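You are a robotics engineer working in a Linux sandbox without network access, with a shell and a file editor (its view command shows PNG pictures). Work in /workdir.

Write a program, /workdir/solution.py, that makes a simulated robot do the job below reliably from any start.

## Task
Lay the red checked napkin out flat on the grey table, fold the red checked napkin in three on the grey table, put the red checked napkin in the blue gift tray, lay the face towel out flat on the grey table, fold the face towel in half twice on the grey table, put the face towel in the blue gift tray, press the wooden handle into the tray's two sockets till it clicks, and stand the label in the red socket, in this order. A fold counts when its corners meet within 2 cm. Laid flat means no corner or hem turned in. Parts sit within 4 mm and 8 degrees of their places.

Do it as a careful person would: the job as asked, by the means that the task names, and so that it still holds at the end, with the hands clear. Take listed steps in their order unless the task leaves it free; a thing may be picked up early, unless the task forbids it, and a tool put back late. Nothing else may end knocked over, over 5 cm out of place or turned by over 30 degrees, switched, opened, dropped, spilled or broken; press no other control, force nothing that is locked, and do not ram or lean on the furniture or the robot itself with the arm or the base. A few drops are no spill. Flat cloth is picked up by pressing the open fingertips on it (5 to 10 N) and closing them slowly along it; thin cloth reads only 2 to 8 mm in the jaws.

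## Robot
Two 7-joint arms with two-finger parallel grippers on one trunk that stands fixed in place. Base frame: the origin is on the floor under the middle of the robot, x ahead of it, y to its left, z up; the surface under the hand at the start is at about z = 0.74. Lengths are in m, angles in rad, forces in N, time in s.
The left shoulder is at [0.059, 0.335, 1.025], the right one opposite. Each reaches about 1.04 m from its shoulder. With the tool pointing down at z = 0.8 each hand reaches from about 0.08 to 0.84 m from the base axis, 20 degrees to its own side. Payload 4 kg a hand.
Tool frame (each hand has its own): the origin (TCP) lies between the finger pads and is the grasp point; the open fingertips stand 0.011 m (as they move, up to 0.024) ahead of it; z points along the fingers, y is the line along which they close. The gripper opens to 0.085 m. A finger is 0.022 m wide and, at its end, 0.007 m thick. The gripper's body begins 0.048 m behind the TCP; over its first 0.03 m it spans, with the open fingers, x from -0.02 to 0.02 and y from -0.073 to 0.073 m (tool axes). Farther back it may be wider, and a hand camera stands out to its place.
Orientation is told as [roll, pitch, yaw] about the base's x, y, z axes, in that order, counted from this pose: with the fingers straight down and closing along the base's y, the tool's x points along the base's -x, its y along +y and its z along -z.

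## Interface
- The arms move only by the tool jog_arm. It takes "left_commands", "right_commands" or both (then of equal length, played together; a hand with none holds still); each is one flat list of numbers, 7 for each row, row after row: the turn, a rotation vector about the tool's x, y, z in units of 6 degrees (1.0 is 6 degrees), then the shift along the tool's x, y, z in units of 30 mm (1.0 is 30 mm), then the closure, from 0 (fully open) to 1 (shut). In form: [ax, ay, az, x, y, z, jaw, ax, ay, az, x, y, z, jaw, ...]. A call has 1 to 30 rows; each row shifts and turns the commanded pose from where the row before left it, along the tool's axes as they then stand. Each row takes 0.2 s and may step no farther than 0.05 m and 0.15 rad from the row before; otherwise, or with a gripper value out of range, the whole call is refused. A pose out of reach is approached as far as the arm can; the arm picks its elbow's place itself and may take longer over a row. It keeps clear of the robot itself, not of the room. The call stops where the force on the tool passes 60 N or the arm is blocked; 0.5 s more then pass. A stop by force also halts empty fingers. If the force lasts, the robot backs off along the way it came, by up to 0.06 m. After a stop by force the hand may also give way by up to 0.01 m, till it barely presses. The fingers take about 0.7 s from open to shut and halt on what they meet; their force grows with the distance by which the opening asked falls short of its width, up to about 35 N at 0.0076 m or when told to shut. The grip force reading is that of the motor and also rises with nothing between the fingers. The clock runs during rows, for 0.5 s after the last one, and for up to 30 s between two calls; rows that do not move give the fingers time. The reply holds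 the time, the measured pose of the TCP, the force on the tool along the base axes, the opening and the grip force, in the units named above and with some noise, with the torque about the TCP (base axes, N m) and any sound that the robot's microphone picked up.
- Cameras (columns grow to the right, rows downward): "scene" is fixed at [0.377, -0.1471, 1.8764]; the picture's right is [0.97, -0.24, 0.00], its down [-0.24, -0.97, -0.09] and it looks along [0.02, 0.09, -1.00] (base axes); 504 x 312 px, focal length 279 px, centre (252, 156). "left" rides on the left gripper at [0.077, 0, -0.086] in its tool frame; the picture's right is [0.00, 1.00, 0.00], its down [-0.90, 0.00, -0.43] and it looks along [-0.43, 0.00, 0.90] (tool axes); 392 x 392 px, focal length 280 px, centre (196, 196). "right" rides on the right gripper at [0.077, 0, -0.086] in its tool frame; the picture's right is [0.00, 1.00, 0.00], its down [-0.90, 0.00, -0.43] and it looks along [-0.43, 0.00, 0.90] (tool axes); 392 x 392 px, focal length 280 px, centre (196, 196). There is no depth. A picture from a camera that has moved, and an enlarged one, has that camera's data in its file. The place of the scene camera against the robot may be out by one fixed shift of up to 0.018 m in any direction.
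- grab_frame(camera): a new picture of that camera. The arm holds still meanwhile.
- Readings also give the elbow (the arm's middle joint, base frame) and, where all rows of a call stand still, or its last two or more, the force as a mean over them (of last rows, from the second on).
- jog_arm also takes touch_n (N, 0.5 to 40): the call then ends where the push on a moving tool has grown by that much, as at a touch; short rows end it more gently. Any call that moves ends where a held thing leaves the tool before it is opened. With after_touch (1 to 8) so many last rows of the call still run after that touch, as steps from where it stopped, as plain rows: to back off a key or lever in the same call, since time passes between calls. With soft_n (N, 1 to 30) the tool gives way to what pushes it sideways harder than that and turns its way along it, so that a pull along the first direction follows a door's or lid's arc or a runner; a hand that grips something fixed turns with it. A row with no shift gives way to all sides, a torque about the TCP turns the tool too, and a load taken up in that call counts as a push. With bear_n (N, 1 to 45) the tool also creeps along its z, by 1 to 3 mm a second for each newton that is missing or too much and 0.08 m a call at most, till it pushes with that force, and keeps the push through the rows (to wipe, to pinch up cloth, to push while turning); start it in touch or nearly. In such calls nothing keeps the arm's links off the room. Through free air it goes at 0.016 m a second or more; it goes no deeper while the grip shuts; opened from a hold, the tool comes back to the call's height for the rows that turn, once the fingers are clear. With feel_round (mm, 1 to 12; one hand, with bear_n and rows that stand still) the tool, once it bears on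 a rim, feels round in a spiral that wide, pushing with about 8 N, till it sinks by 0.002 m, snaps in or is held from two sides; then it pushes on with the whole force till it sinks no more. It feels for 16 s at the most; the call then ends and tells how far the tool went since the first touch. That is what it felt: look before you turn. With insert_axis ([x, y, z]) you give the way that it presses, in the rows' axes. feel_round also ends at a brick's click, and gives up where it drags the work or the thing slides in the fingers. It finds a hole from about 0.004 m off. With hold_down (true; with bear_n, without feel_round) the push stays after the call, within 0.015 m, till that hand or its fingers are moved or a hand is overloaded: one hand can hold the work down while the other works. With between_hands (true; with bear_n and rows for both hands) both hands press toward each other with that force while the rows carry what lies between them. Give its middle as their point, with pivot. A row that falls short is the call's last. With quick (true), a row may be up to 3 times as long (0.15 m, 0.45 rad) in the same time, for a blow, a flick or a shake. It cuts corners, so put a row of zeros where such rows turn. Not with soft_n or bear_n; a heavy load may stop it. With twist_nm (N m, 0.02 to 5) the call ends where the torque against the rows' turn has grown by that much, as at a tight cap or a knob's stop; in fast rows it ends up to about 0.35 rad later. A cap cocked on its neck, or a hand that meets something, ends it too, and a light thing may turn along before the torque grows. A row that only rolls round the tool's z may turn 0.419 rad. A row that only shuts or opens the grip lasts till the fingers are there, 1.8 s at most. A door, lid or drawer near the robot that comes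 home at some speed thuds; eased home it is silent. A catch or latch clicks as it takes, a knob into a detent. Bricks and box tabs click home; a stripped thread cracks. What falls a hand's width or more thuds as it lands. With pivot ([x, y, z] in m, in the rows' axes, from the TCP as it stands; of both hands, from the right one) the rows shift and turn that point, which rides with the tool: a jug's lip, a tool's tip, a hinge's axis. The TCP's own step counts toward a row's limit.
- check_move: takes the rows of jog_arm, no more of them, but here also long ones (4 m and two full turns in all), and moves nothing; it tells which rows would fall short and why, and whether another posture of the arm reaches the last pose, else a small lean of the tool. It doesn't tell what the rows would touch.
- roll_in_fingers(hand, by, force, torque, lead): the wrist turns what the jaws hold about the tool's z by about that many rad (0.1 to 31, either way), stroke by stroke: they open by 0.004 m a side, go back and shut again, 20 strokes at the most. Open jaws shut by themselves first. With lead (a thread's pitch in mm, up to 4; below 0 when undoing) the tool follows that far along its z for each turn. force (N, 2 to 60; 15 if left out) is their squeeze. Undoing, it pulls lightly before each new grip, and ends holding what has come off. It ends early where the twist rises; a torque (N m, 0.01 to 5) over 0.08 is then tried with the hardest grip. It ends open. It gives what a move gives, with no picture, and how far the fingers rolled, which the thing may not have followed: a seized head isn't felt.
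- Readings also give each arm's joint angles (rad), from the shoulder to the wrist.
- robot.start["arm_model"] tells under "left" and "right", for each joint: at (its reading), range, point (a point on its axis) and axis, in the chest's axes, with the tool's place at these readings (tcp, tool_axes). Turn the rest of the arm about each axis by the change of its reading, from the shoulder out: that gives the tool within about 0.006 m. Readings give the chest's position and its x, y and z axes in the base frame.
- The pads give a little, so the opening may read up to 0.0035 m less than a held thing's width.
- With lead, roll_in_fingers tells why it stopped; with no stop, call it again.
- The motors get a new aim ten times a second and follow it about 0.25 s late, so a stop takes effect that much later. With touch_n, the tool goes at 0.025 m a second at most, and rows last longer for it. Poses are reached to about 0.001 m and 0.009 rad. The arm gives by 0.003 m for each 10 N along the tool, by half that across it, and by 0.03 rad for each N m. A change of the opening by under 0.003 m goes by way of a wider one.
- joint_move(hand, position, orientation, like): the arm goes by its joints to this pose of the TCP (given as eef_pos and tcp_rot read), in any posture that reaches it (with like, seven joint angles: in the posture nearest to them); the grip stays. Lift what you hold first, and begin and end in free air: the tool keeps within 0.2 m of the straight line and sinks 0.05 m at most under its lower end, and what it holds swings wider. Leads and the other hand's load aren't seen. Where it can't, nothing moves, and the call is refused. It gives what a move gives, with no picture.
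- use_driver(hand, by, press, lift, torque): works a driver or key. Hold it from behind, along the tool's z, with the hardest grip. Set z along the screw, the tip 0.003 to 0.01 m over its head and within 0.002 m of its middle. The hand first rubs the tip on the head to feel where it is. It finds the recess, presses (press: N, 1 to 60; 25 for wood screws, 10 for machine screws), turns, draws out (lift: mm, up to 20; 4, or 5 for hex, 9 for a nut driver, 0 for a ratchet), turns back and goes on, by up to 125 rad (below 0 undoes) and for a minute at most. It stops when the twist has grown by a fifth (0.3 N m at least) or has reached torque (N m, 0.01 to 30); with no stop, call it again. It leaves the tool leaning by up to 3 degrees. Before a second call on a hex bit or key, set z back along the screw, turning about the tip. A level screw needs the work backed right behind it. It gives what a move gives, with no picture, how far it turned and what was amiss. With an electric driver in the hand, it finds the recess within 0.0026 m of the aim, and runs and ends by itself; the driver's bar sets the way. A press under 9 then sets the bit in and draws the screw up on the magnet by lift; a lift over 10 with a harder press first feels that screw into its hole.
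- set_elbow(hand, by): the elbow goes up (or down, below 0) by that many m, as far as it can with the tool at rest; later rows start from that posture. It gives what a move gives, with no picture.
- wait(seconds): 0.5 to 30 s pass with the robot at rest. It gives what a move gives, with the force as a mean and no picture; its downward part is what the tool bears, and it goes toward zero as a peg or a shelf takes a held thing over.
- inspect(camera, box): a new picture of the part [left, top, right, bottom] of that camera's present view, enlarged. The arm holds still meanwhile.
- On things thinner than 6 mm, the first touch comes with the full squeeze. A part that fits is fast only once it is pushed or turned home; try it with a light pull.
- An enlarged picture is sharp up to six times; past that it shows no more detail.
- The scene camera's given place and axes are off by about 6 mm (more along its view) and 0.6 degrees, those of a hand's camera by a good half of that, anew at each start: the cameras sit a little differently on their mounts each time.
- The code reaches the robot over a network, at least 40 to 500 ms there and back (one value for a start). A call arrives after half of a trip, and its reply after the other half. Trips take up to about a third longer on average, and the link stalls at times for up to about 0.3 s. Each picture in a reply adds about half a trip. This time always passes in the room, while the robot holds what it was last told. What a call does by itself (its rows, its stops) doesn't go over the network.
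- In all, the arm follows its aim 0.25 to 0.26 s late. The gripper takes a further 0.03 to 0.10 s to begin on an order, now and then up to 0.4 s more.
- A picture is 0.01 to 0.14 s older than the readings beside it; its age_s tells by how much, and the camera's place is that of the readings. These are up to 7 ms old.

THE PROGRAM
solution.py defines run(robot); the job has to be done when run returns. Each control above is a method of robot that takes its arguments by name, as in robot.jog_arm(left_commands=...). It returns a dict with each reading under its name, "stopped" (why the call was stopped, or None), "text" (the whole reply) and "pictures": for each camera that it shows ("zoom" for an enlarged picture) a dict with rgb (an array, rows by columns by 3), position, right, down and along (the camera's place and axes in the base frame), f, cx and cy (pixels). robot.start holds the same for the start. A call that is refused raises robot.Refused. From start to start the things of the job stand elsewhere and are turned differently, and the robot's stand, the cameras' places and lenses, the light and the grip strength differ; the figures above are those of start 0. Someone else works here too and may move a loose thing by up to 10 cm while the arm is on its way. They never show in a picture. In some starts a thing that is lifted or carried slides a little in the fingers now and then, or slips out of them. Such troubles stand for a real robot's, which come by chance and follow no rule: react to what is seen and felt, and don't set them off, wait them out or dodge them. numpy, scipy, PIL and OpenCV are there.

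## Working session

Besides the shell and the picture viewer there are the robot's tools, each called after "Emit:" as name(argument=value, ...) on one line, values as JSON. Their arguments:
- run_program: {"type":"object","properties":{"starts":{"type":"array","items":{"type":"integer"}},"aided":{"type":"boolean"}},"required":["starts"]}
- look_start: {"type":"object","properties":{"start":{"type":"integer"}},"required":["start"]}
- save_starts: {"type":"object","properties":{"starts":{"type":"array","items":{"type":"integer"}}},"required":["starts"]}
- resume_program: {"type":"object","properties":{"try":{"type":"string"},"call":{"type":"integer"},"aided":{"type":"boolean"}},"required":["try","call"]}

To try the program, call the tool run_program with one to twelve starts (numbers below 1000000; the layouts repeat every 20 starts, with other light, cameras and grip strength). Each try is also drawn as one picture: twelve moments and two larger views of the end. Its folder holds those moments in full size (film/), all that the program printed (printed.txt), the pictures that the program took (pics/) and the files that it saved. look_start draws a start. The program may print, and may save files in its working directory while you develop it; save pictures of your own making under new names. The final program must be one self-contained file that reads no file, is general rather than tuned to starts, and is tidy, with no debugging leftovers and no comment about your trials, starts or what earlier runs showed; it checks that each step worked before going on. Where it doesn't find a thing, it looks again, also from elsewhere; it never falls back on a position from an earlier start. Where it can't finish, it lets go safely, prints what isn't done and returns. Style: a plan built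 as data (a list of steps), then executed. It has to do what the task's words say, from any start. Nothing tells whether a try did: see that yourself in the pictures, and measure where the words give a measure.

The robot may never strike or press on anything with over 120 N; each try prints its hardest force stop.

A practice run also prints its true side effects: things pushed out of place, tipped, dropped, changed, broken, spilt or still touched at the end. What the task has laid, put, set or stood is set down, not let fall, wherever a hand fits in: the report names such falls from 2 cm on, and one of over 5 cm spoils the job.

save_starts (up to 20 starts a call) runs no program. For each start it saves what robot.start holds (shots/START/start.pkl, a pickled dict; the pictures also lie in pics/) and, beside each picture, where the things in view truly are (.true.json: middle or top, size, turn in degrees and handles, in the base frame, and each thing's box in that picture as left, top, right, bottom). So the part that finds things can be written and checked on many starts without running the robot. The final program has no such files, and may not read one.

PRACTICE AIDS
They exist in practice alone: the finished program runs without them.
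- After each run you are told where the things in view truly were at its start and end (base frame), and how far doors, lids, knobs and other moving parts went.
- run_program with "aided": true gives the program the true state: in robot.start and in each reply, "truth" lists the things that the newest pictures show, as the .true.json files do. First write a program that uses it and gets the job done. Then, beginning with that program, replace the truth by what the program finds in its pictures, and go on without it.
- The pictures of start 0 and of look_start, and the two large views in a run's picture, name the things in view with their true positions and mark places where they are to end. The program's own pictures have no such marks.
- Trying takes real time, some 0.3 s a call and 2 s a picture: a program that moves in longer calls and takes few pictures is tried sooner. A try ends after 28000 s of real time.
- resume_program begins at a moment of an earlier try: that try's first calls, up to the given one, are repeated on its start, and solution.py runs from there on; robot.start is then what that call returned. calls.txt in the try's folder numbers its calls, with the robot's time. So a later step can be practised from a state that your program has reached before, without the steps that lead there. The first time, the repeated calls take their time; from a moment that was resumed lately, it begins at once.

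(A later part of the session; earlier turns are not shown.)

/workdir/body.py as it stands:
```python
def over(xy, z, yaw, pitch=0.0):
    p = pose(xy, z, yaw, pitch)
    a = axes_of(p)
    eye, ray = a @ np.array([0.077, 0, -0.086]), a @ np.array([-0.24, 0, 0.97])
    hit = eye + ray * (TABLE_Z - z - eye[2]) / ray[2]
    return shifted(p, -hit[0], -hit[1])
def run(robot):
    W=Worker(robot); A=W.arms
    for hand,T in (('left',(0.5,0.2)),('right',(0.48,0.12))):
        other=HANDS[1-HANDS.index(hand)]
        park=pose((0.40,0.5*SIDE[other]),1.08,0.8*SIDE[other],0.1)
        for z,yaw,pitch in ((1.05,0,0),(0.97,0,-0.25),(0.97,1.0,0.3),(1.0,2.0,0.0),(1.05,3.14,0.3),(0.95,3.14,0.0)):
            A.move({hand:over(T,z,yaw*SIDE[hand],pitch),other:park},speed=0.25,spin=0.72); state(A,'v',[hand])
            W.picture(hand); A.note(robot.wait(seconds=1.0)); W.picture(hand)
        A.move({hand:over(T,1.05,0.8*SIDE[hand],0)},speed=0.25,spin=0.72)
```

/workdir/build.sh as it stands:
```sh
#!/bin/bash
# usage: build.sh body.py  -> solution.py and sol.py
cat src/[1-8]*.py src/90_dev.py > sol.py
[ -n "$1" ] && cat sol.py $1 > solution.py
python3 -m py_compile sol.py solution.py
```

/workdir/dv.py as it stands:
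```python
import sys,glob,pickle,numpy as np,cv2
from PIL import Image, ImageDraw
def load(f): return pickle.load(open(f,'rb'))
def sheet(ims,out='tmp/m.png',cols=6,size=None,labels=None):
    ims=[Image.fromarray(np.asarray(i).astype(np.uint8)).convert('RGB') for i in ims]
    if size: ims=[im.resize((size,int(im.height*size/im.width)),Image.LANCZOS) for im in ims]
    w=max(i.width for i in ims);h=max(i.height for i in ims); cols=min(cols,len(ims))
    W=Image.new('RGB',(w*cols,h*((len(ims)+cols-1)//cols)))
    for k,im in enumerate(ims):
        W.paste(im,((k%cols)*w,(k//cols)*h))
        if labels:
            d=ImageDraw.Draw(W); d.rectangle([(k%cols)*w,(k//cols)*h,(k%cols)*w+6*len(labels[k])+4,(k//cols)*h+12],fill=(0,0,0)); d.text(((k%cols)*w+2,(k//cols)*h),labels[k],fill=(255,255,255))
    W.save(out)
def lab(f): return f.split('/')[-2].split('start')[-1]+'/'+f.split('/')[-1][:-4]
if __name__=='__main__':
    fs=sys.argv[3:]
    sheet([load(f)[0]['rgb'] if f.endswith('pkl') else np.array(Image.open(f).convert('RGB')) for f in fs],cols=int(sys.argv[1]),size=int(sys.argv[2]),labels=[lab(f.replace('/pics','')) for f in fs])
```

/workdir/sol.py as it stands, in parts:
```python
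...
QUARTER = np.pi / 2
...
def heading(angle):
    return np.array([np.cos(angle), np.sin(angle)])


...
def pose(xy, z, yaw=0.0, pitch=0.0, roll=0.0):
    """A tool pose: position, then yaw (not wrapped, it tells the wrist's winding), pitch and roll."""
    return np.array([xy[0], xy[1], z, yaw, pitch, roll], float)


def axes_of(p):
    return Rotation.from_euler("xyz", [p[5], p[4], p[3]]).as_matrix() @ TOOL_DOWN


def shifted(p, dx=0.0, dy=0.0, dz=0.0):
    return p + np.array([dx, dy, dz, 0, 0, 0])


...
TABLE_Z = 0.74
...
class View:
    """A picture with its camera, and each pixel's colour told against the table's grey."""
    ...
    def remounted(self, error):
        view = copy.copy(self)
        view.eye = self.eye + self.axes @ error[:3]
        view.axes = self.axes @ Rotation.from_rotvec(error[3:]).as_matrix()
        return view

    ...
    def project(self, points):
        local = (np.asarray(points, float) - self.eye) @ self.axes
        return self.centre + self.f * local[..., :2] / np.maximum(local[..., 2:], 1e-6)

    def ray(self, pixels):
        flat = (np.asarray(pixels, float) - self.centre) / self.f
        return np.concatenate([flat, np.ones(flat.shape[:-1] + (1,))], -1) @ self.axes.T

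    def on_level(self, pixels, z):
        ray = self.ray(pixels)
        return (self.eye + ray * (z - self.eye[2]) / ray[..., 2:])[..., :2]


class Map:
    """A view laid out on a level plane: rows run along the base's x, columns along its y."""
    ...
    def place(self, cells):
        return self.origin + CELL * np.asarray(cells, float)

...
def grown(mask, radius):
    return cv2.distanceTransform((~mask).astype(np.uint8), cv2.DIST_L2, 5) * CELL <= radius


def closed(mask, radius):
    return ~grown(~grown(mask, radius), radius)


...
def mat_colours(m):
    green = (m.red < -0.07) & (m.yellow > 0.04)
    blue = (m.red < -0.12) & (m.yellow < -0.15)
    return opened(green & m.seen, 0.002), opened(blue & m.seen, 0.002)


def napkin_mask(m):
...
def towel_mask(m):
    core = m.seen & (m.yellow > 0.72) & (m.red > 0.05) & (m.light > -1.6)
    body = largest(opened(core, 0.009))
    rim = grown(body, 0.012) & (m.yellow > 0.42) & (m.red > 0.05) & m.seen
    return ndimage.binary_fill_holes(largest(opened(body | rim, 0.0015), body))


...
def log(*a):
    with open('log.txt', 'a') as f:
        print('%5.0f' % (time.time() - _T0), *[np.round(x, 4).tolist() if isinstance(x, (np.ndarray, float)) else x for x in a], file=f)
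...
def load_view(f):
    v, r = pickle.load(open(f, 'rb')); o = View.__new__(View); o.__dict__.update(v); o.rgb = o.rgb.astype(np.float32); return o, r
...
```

View /workdir/tmp/m.png

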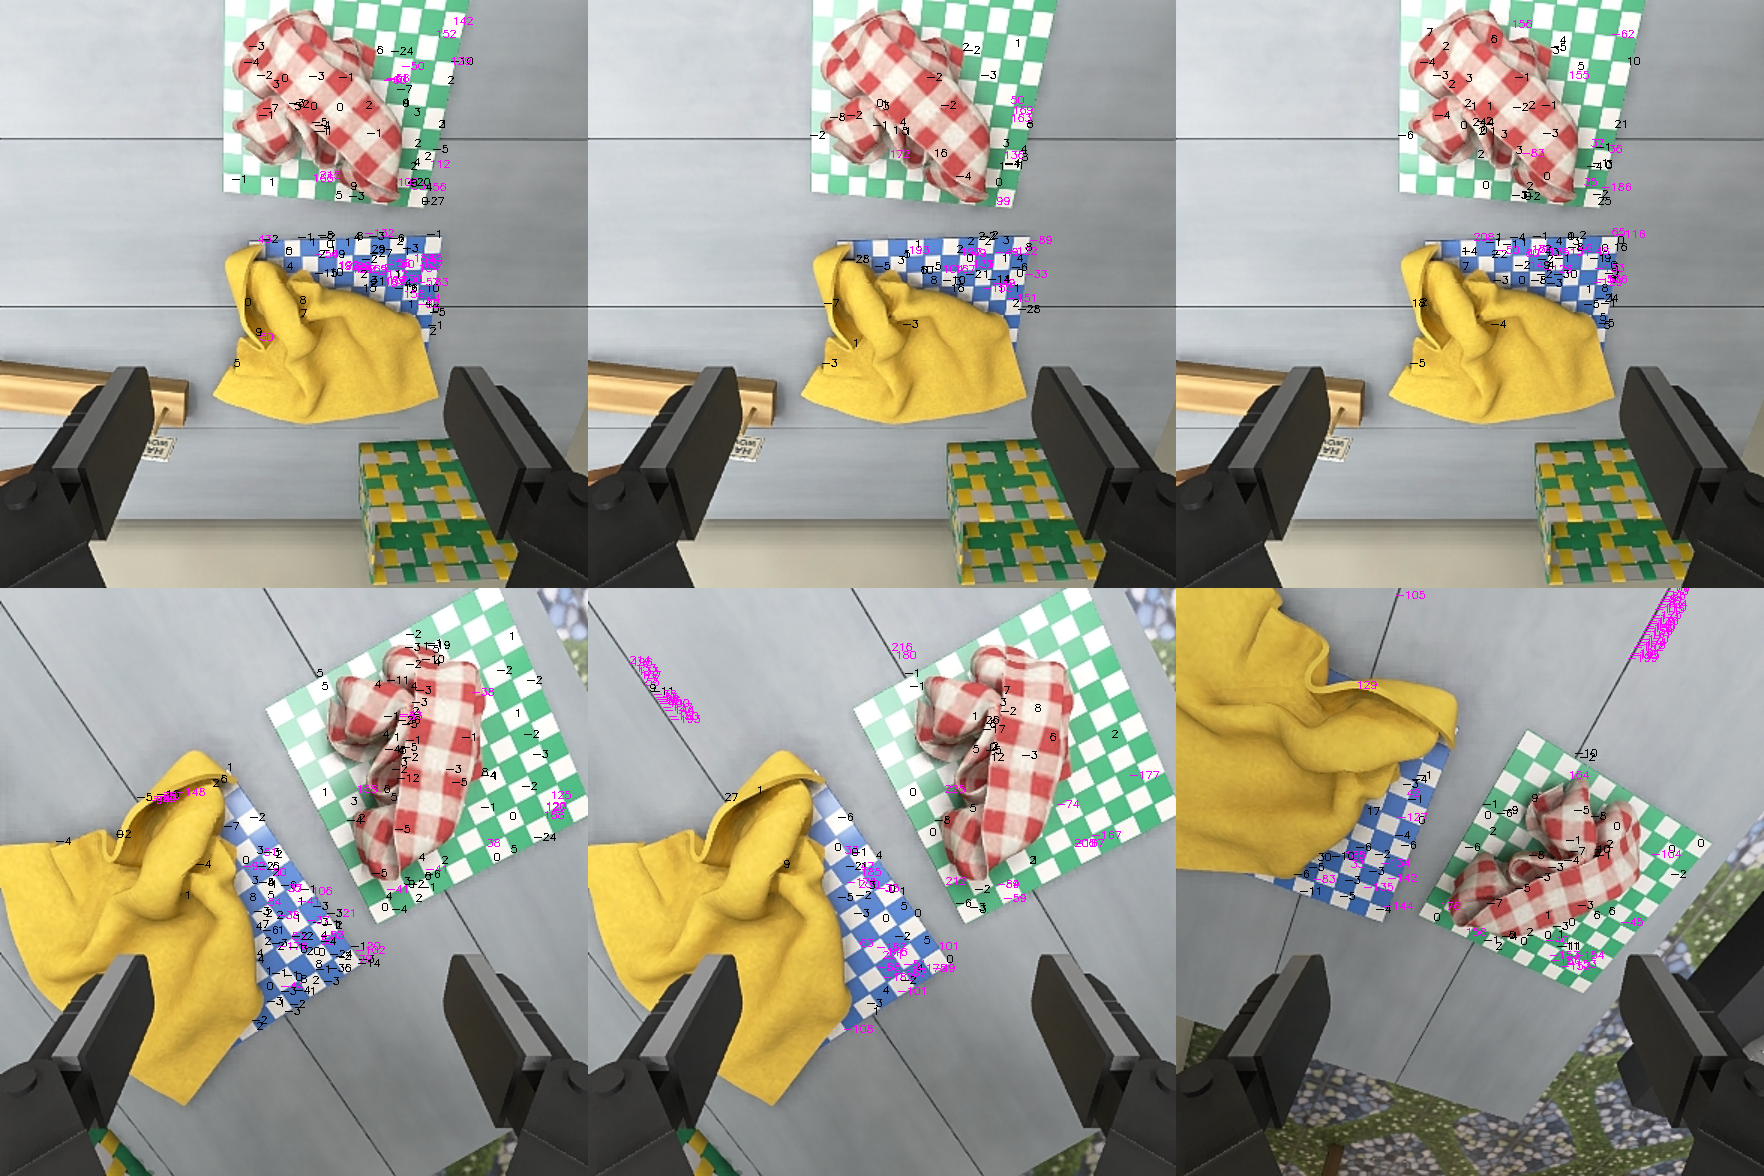

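```bash
cd /workdir && cat > src/25_calibrate.py <<'EOF'


# -------------------------------------------------------- camera calibration

def landmarks(view):
    large = cv2.resize(view.rgb, None, fx=2, fy=2, interpolation=cv2.INTER_CUBIC).clip(0, 255).astype(np.uint8)
    mask = cv2.resize(cv2.erode(view.free, np.ones((13, 13), np.uint8)), large.shape[1::-1], interpolation=cv2.INTER_NEAREST)
    finder = cv2.SIFT_create(900, contrastThreshold=0.02, edgeThreshold=5, enable_precise_upscale=True)
    keys, marks = finder.detectAndCompute(cv2.cvtColor(large, cv2.COLOR_RGB2GRAY), mask)
    if len(keys) < 2:
        return np.zeros((0, 2)), np.zeros((0, 128), np.float32)
    return (np.array([k.pt for k in keys]) - 0.5) / 2, marks


def triangulated(eyes, rays, weights):
    """For each bundle of rays, the point nearest to them all, and how far each ray passes it by."""
    rays = rays / np.linalg.norm(rays, axis=-1, keepdims=True)
    across = np.eye(3) - rays[..., :, None] * rays[..., None, :]
    weighted = across * weights[..., None, None]
    points = np.linalg.solve(weighted.sum(-3) + 1e-9 * np.eye(3), (weighted @ eyes[..., None]).sum(-3))
    return points[..., 0], (across @ (points[..., None, :, :] - eyes[..., None]))[..., 0]


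def tracks_through(views, found, slack):
    """Pixels of the landmarks that show in three views or more, NaN where a view lacks them."""
    tracks = []
    for a, (pixels_a, marks_a) in enumerate(found):
        track = np.full((len(pixels_a), len(views), 2), np.nan)
        track[:, a] = pixels_a
        for b, (pixels_b, marks_b) in enumerate(found):
            if a == b or not len(pixels_a) or not len(pixels_b):
                continue
            rays = views[a].ray(pixels_a)
            low, high = (views[b].project(views[a].eye + rays * (z - views[a].eye[2]) / rays[:, 2:])[:, None]
                         for z in (TABLE_Z, TABLE_Z + 0.07))
            share = np.clip(((pixels_b - low) * (high - low)).sum(-1) / (((high - low) ** 2).sum(-1) + 1e-9), 0, 1)
            unlike = np.sqrt(np.abs((marks_a ** 2).sum(1)[:, None] + (marks_b ** 2).sum(1) - 2 * marks_a @ marks_b.T))
            unlike[np.linalg.norm(pixels_b - low - share[..., None] * (high - low), axis=-1) > slack] = 1e4
            best = unlike.argmin(1)
            rivals = np.where(np.linalg.norm(pixels_b - pixels_b[best, None], axis=-1) > 2, unlike, 1e4).min(1)
            sure = unlike.min(1) < np.minimum(240, 0.75 * rivals)
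            track[sure, b] = pixels_b[best[sure]]
        tracks.append(track[np.isfinite(track[..., 0]).sum(1) >= 3])
    return np.concatenate(tracks)


def mount_error(views):
    """How a hand's camera sits on its mount (shift, then turn, in its own axes), or None if the views don't tell."""
    found = [landmarks(v) for v in views]
    error = np.zeros(6)
    for slack, scales in ((18, (0.006, 0.003, 0.0015, 0.0008)), (2.5, (0.0008, 0.0005, 0.0004, 0.0004))):
        tracks = tracks_through([v.remounted(error) for v in views], found, slack)
        if len(tracks) < 40:
            return None
        seen = np.isfinite(tracks[..., 0]) * 1.0
        weights = seen

        def misses(error):
            moved = [v.remounted(error) for v in views]
            rays = np.stack([v.ray(np.nan_to_num(tracks[:, k])) for k, v in enumerate(moved)], 1)
            return triangulated(np.array([v.eye for v in moved]), rays, weights)[1]

        for scale in np.repeat(scales, 2):
            weights = seen / (1 + (misses(error) ** 2).sum(-1) / scale ** 2) ** 2
            error = optimize.least_squares(lambda e: np.r_[(misses(e) * np.sqrt(weights)[..., None]).ravel(), 0.1 * e],
                                           error, x_scale=0.003, max_nfev=3).x
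    log('calib', len(tracks), ((weights > 0.3).sum(1) >= 3).sum(), error * 1000)
    return error if ((weights > 0.3).sum(1) >= 3).sum() >= 30 else None
EOF
./build.sh body.py; cat > t5.py <<'EOF'
from sol import *
import sol, glob, time
sol.log=lambda *a: print(*[np.round(x,2) if isinstance(x,(np.ndarray,float)) else x for x in a])
from dv import sheet
ims=[]
for s in ('010_start0','010_start3','011_start3','010_start9'):
    vs=[load_view(f)[0] for f in sorted(glob.glob(f'runs/{s}/v*.pkl'))]
    if len(vs)>12: vs=vs[1::2]
    print(s); ms=[]
    for g in (vs[:6],vs[6:]):
        t=time.time(); e=mount_error(g); t=time.time()-t
        e2=mount_error([g[i] for i in (0,1,2,4,5)])
        ms+=[Map(v.remounted(e),0.743,(0.28,0.78),(0,0.4)) for v in g]
    # shift of each map against the first, on the mats
    gm=lambda m: grown(sum(mat_colours(m))>0,0.001)
    ref=ms[0]; R=cv2.GaussianBlur(ref.rgb[...,0],(0,0),1).astype(np.uint8)
    P=cv2.goodFeaturesToTrack(R,150,0.2,8,mask=(closed(gm(ref),0.012)&~grown(towel_mask(ref)|napkin_mask(ref),0.02)).astype(np.uint8))
    out=[]
    for m in ms[1:]:
        Q,st,err=cv2.calcOpticalFlowPyrLK(R,cv2.GaussianBlur(m.rgb[...,0],(0,0),1).astype(np.uint8),P,None,winSize=(15,15),maxLevel=0)
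        ok=(st[:,0]>0)&m.seen[P[:,0,1].astype(int),P[:,0,0].astype(int)]
        out.append(np.round(np.median((Q-P)[ok,0],0),1).tolist())
    print(round(t,1),np.round(out,1).astype(float).round(1).tolist())
EOF
python3 t5.py
```

```text
010_start0
calib 1101 658 [-1.83 -2.07  4.    1.94  9.31  3.05]
calib 834 456 [-1.89 -2.26  3.73  1.29  9.56  2.27]
calib 1100 641 [-0.57 -2.01  5.4  -4.42  4.42  3.05]
calib 884 486 [-0.62 -2.08  6.05 -4.26  4.81  2.08]
8.4 [[0.0, 0.4], [-0.1, -0.1], [0.4, -0.2], [-0.2, -0.1], [-0.0, -0.3], [-2.5, -0.8], [-2.7, -1.2], [-2.5, -0.8], [-2.4, -0.2], [-2.6, -0.5], [-2.6, -0.2]]
010_start3
calib 1161 550 [-1.92 -1.57  0.24 -2.57  3.58 -1.69]
calib 862 402 [-2.02 -1.23 -0.17 -1.85  3.27  1.1 ]
calib 920 298 [ 0.17  0.55  7.52  1.01 -1.19  5.62]
calib 682 211 [-0.23  0.75  7.57  1.55 -0.34  5.73]
7.8 [[-0.2, -0.0], [0.2, -0.2], [-0.4, -0.0], [0.0, -0.2], [-0.0, -0.3], [1.1, 1.5], [0.6, 1.5], [1.0, 2.0], [2.6, 1.2], [1.3, 1.7], [0.5, 2.6]]
011_start3
calib 1158 683 [-2.21 -1.39  0.93 -1.83  5.11 -7.04]
calib 854 470 [-2.14 -1.32  0.77 -1.74  4.32 -3.83]
calib 977 508 [ 0.29 -1.84 10.54 -3.85  0.84 -5.71]
calib 750 389 [ 0.32 -1.78  9.94 -4.02  0.49 -4.71]
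8.3 [[-0.1, 0.2], [0.2, -0.3], [0.2, -0.6], [0.0, -0.2], [-0.0, -0.3], [0.1, -0.1], [-0.1, -0.8], [-0.1, -0.3], [1.0, 0.2], [0.1, 0.1], [0.1, 0.5]]
010_start9
calib 720 507 [ 2.72 -0.16  3.01  1.81  3.77 -2.43]
calib 559 392 [ 2.72 -0.22  2.87  1.58  3.71 -1.83]
calib 835 437 [ 4.   -3.71 -3.72  3.92  1.73  7.54]
calib 587 271 [ 3.98 -3.59 -3.94  4.11  1.64  8.19]
8.2 [[-0.3, -0.1], [0.1, -0.2], [0.3, -0.5], [0.2, -0.1], [0.1, -0.3], [-0.1, 2.1], [-0.7, 2.2], [-0.4, 1.8], [0.5, 1.6], [-0.3, 1.5], [-0.5, 1.4]]
```

```bash
cd /workdir && cat > t8.py <<'EOF'
from sol import *
import sol, glob, time, json
np.set_printoptions(linewidth=200,suppress=True,precision=2)
sol.log=lambda *a: None
def fitmat(m,t):
    # checker fit near truth: returns offset in mm and degrees
    c=np.array(t['centre'][:2] if 'centre' in t else t['middle'][:2]); a=np.radians(t['yaw'])
    g,b=mat_colours(m); col=(g|b); ok=closed(col,0.012)&~grown(towel_mask(m)|napkin_mask(m),0.015)&m.seen
    P=m.place(np.argwhere(ok)); v=np.log(m.rgb[...,0]+4)[ok]; k=np.linalg.norm(P-c,axis=1)<0.13; P=P[k]; v=v[k]-v[k].mean()
    def sc(x):
        u=(P-c-x[:2]/1000)@np.array([heading(a+x[2]/1000),heading(a+x[2]/1000+QUARTER)]).T/(0.19/11*(1+x[3]/1000))
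        return -abs((np.cos(np.pi*u[:,0])*np.cos(np.pi*u[:,1])*v).mean())
    return optimize.minimize(sc,np.zeros(4),method='Nelder-Mead',options=dict(initial_simplex=np.r_[np.zeros((1,4)),np.diag([2,2,10,10.])])).x
for s in ('010_start0','010_start3','011_start3','010_start9'):
    L=[load_view(f) for f in sorted(glob.glob(f'runs/{s}/v*.pkl'))]; vs=[l[0] for l in L]
    if len(vs)>12: vs=vs[1::2]
    T=json.load(open(glob.glob('shots/%s/pics/*scene.true.json'%s.split('start')[1])[0]))
    T=T['things'] if isinstance(T,dict) else T
    mats=sorted([t for t in T if 'mat' in t['name']],key=lambda t:t['centre'][0])
    if s=='010_start0': print(mats)
    for g in (vs[:6],vs[6:]):
        e=mount_error(g); gg=[v.remounted(e) for v in g]
        tr=tracks_through(gg,[landmarks(v) for v in gg],2); seen=np.isfinite(tr[...,0])*1.
        p,mi=triangulated(np.array([v.eye for v in gg]),np.stack([v.ray(np.nan_to_num(tr[:,k])) for k,v in enumerate(gg)],1),seen)
        z=p[(np.linalg.norm(mi,axis=-1)*seen).max(1)<0.0006,2]; z=z[z<np.percentile(z,20)+0.003]
        print(s,e*1000,'z',np.median(z).round(4),[np.round(fitmat(Map(v,0.743,(0.28,0.78),(0,0.4)),mats[0]),1).tolist() for v in (gg[0],gg[4])])
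EOF
python3 t8.py
```

```text
[{'name': 'woven table mat', 'centre': [0.394, 0.215, 0.741], 'size': [0.19, 0.19, 0.003], 'yaw': -89.0, 'tilt': 0, 'foot_top_z': [0.74, 0.743], 'box': [206, 72, 261, 126]}, {'name': 'woven table mat', 'centre': [0.631, 0.247, 0.741], 'size': [0.19, 0.19, 0.003], 'yaw': -86.0, 'tilt': 0, 'foot_top_z': [0.74, 0.743], 'box': [259, 56, 284, 100]}]
010_start0 [-1.83 -2.07  4.    1.94  9.31  3.05] z 0.7438 [[0.2, 1.8, 1.0, -7.9], [0.3, 0.6, 4.2, 7.4]]
010_start0 [-0.57 -2.01  5.4  -4.42  4.42  3.05] z 0.7422 [[0.3, -1.2, 1.8, 1.4], [0.5, -1.3, 2.8, 1.3]]
010_start3 [-1.92 -1.57  0.24 -2.57  3.58 -1.69] z 0.7426 [[0.2, -1.1, 12.0, 10.5], [0.2, -0.7, 12.0, 10.6]]
010_start3 [ 0.17  0.55  7.52  1.01 -1.19  5.62] z 0.7414 [[1.4, 1.4, 2.0, 12.9], [1.4, 1.3, 2.0, 9.0]]
011_start3 [-2.21 -1.39  0.93 -1.83  5.11 -7.04] z 0.7436 [[0.2, -1.9, 17.4, 8.4], [0.1, -1.5, 17.9, 8.6]]
011_start3 [ 0.29 -1.84 10.54 -3.85  0.84 -5.71] z 0.742 [[0.8, -0.9, 15.2, 2.1], [0.7, -0.7, 13.2, 2.3]]
010_start9 [ 2.72 -0.16  3.01  1.81  3.77 -2.43] z 0.7435 [[-0.5, 0.2, 0.6, 5.0], [-0.8, 0.3, 0.2, 8.7]]
010_start9 [ 4.   -3.71 -3.72  3.92  1.73  7.54] z 0.7427 [[1.2, 0.5, -8.7, 4.2], [1.0, 0.6, -8.5, 6.1]]
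```

```bash
cd /workdir && cat > t9.py <<'EOF'
from sol import *
np.set_printoptions(linewidth=200,suppress=True,precision=2)
CAM=np.array([[0,1,0],[-0.9027,0,-0.4303],[-0.4303,0,0.9027]]).T
def cam(p):
    a=axes_of(p); v=View.__new__(View); v.eye=p[:3]+a@[0.077,0,-0.086]; v.axes=a@CAM; v.f=280.; v.centre=np.array([195.5,195.5]); return v
def over(xy, z, yaw, pitch=0.0, roll=0.0):
    p = pose(xy, z, yaw, pitch, roll); a = axes_of(p)
    eye, ray = a @ np.array([0.077, 0, -0.086]), a @ np.array([-0.24, 0, 0.97])
    hit = eye + ray * (TABLE_Z - z - eye[2]) / ray[2]
    return shifted(p, -hit[0], -hit[1])
rs=np.random.RandomState(0)
P=np.c_[rs.uniform(0.32,0.65,200),rs.uniform(0.12,0.33,200),np.full(200,0.743)]
def cov(poses):
    vs=[cam(p) for p in poses]; px=np.stack([v.project(P) for v in vs],1)
    w=((px>8).all(-1)&(px[...,0]<384)&(px[...,1]<250))*1.; w[w.sum(1)<3]=0
    def mis(e,k=None):
        m=[v.remounted(e) if k in (None,i) else v for i,v in enumerate(vs)]
        return (triangulated(np.array([v.eye for v in m]),np.stack([v.ray(px[:,i]) for i,v in enumerate(m)],1),w)[1]*w[...,None]).ravel()
    Jk=[np.column_stack([(mis(1e-5*np.eye(6)[i],k)-mis(np.zeros(6)))/1e-5 for i in range(6)]) for k in range(len(vs))]
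    J=sum(Jk); G=np.linalg.solve(J.T@J+0.01*np.eye(6),J.T)
    S=np.diag([0.3e-3]*3+[1e-3]*3)**2
    return sum(G@j@S@j.T@G.T for j in Jk)+G@G.T*0.0006**2
def usage(C):
    out=[]
    for p,pts in ((pose((0.45,-0.12),1.15),[[x,y,0.74] for x in (.33,.62) for y in (-.26,.02)]),(pose((0.45,0),0.9),[[0.45,0,0.78],[0.45,0.11,0.78]])):
        v=cam(p); pts=np.array(pts); px=v.project(pts)
        J=np.column_stack([(v.remounted(1e-5*np.eye(6)[i]).on_level(px,pts[0,2])-pts[:,:2]).ravel()/1e-5 for i in range(6)])
        out.append(np.sqrt(np.trace(J@C@J.T)/len(pts))*1000)
    return np.array(out)
T=np.array([0.48,0.2])
old=[over(T,z,y,p) for z,y,p in ((1.05,0,0),(0.97,0,-0.25),(0.97,1.0,0.3),(1.0,2.0,0.0),(1.05,3.14,0.3),(0.95,3.14,0.0))]
C=cov(old); print('old',np.sqrt(np.diag(C))*1000,usage(C))
sets={'A':[(0,-.1,1.05,0,0,0),(0,.1,1.05,0,0,0),(0,0,.93,0,-.3,0),(0,0,.93,.8,.6,0),(0,0,.95,1.57,0,.45),(0,0,.95,1.57,0,-.45),(0,.1,1.05,3.14,0,0),(0,-.1,1.05,3.14,0,0)],
'B':[(0,-.12,1.05,0,0,0),(0,.12,1.05,0,0,0),(0,0,.93,0,-.35,0),(0,0,.93,1.57,0,.45),(0,0,.93,1.57,0,-.45),(0,.12,1.05,3.14,0,0),(0,-.12,1.05,3.14,0,0)],
'C':[(0,-.12,1.05,0,0,0),(0,.12,1.05,0,0,0),(0,0,.93,0,-.35,0),(.1,0,1.0,1.57,0.5,0),(-.1,0,1.0,1.57,0.5,0),(0,0,.93,3.14,0.7,0),(0,.12,1.05,3.14,0,0),(0,-.12,1.05,3.14,0,0)],
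}
for k,s in sets.items():
    C=cov([over(T+q[:2],*q[2:]) for q in s]); print(k,np.sqrt(np.diag(C))*1000,usage(C))
EOF
python3 t9.py
```

```text
old [ 1.45  1.83  2.33  3.96  6.26 12.99] [4.7 2.5]
A [0.88 0.94 1.14 2.42 2.31 2.55] [1.94 1.29]
B [0.85 1.   1.05 2.44 2.2  2.17] [1.82 1.25]
C [0.75 0.92 0.96 2.31 1.89 1.88] [1.68 1.14]
```

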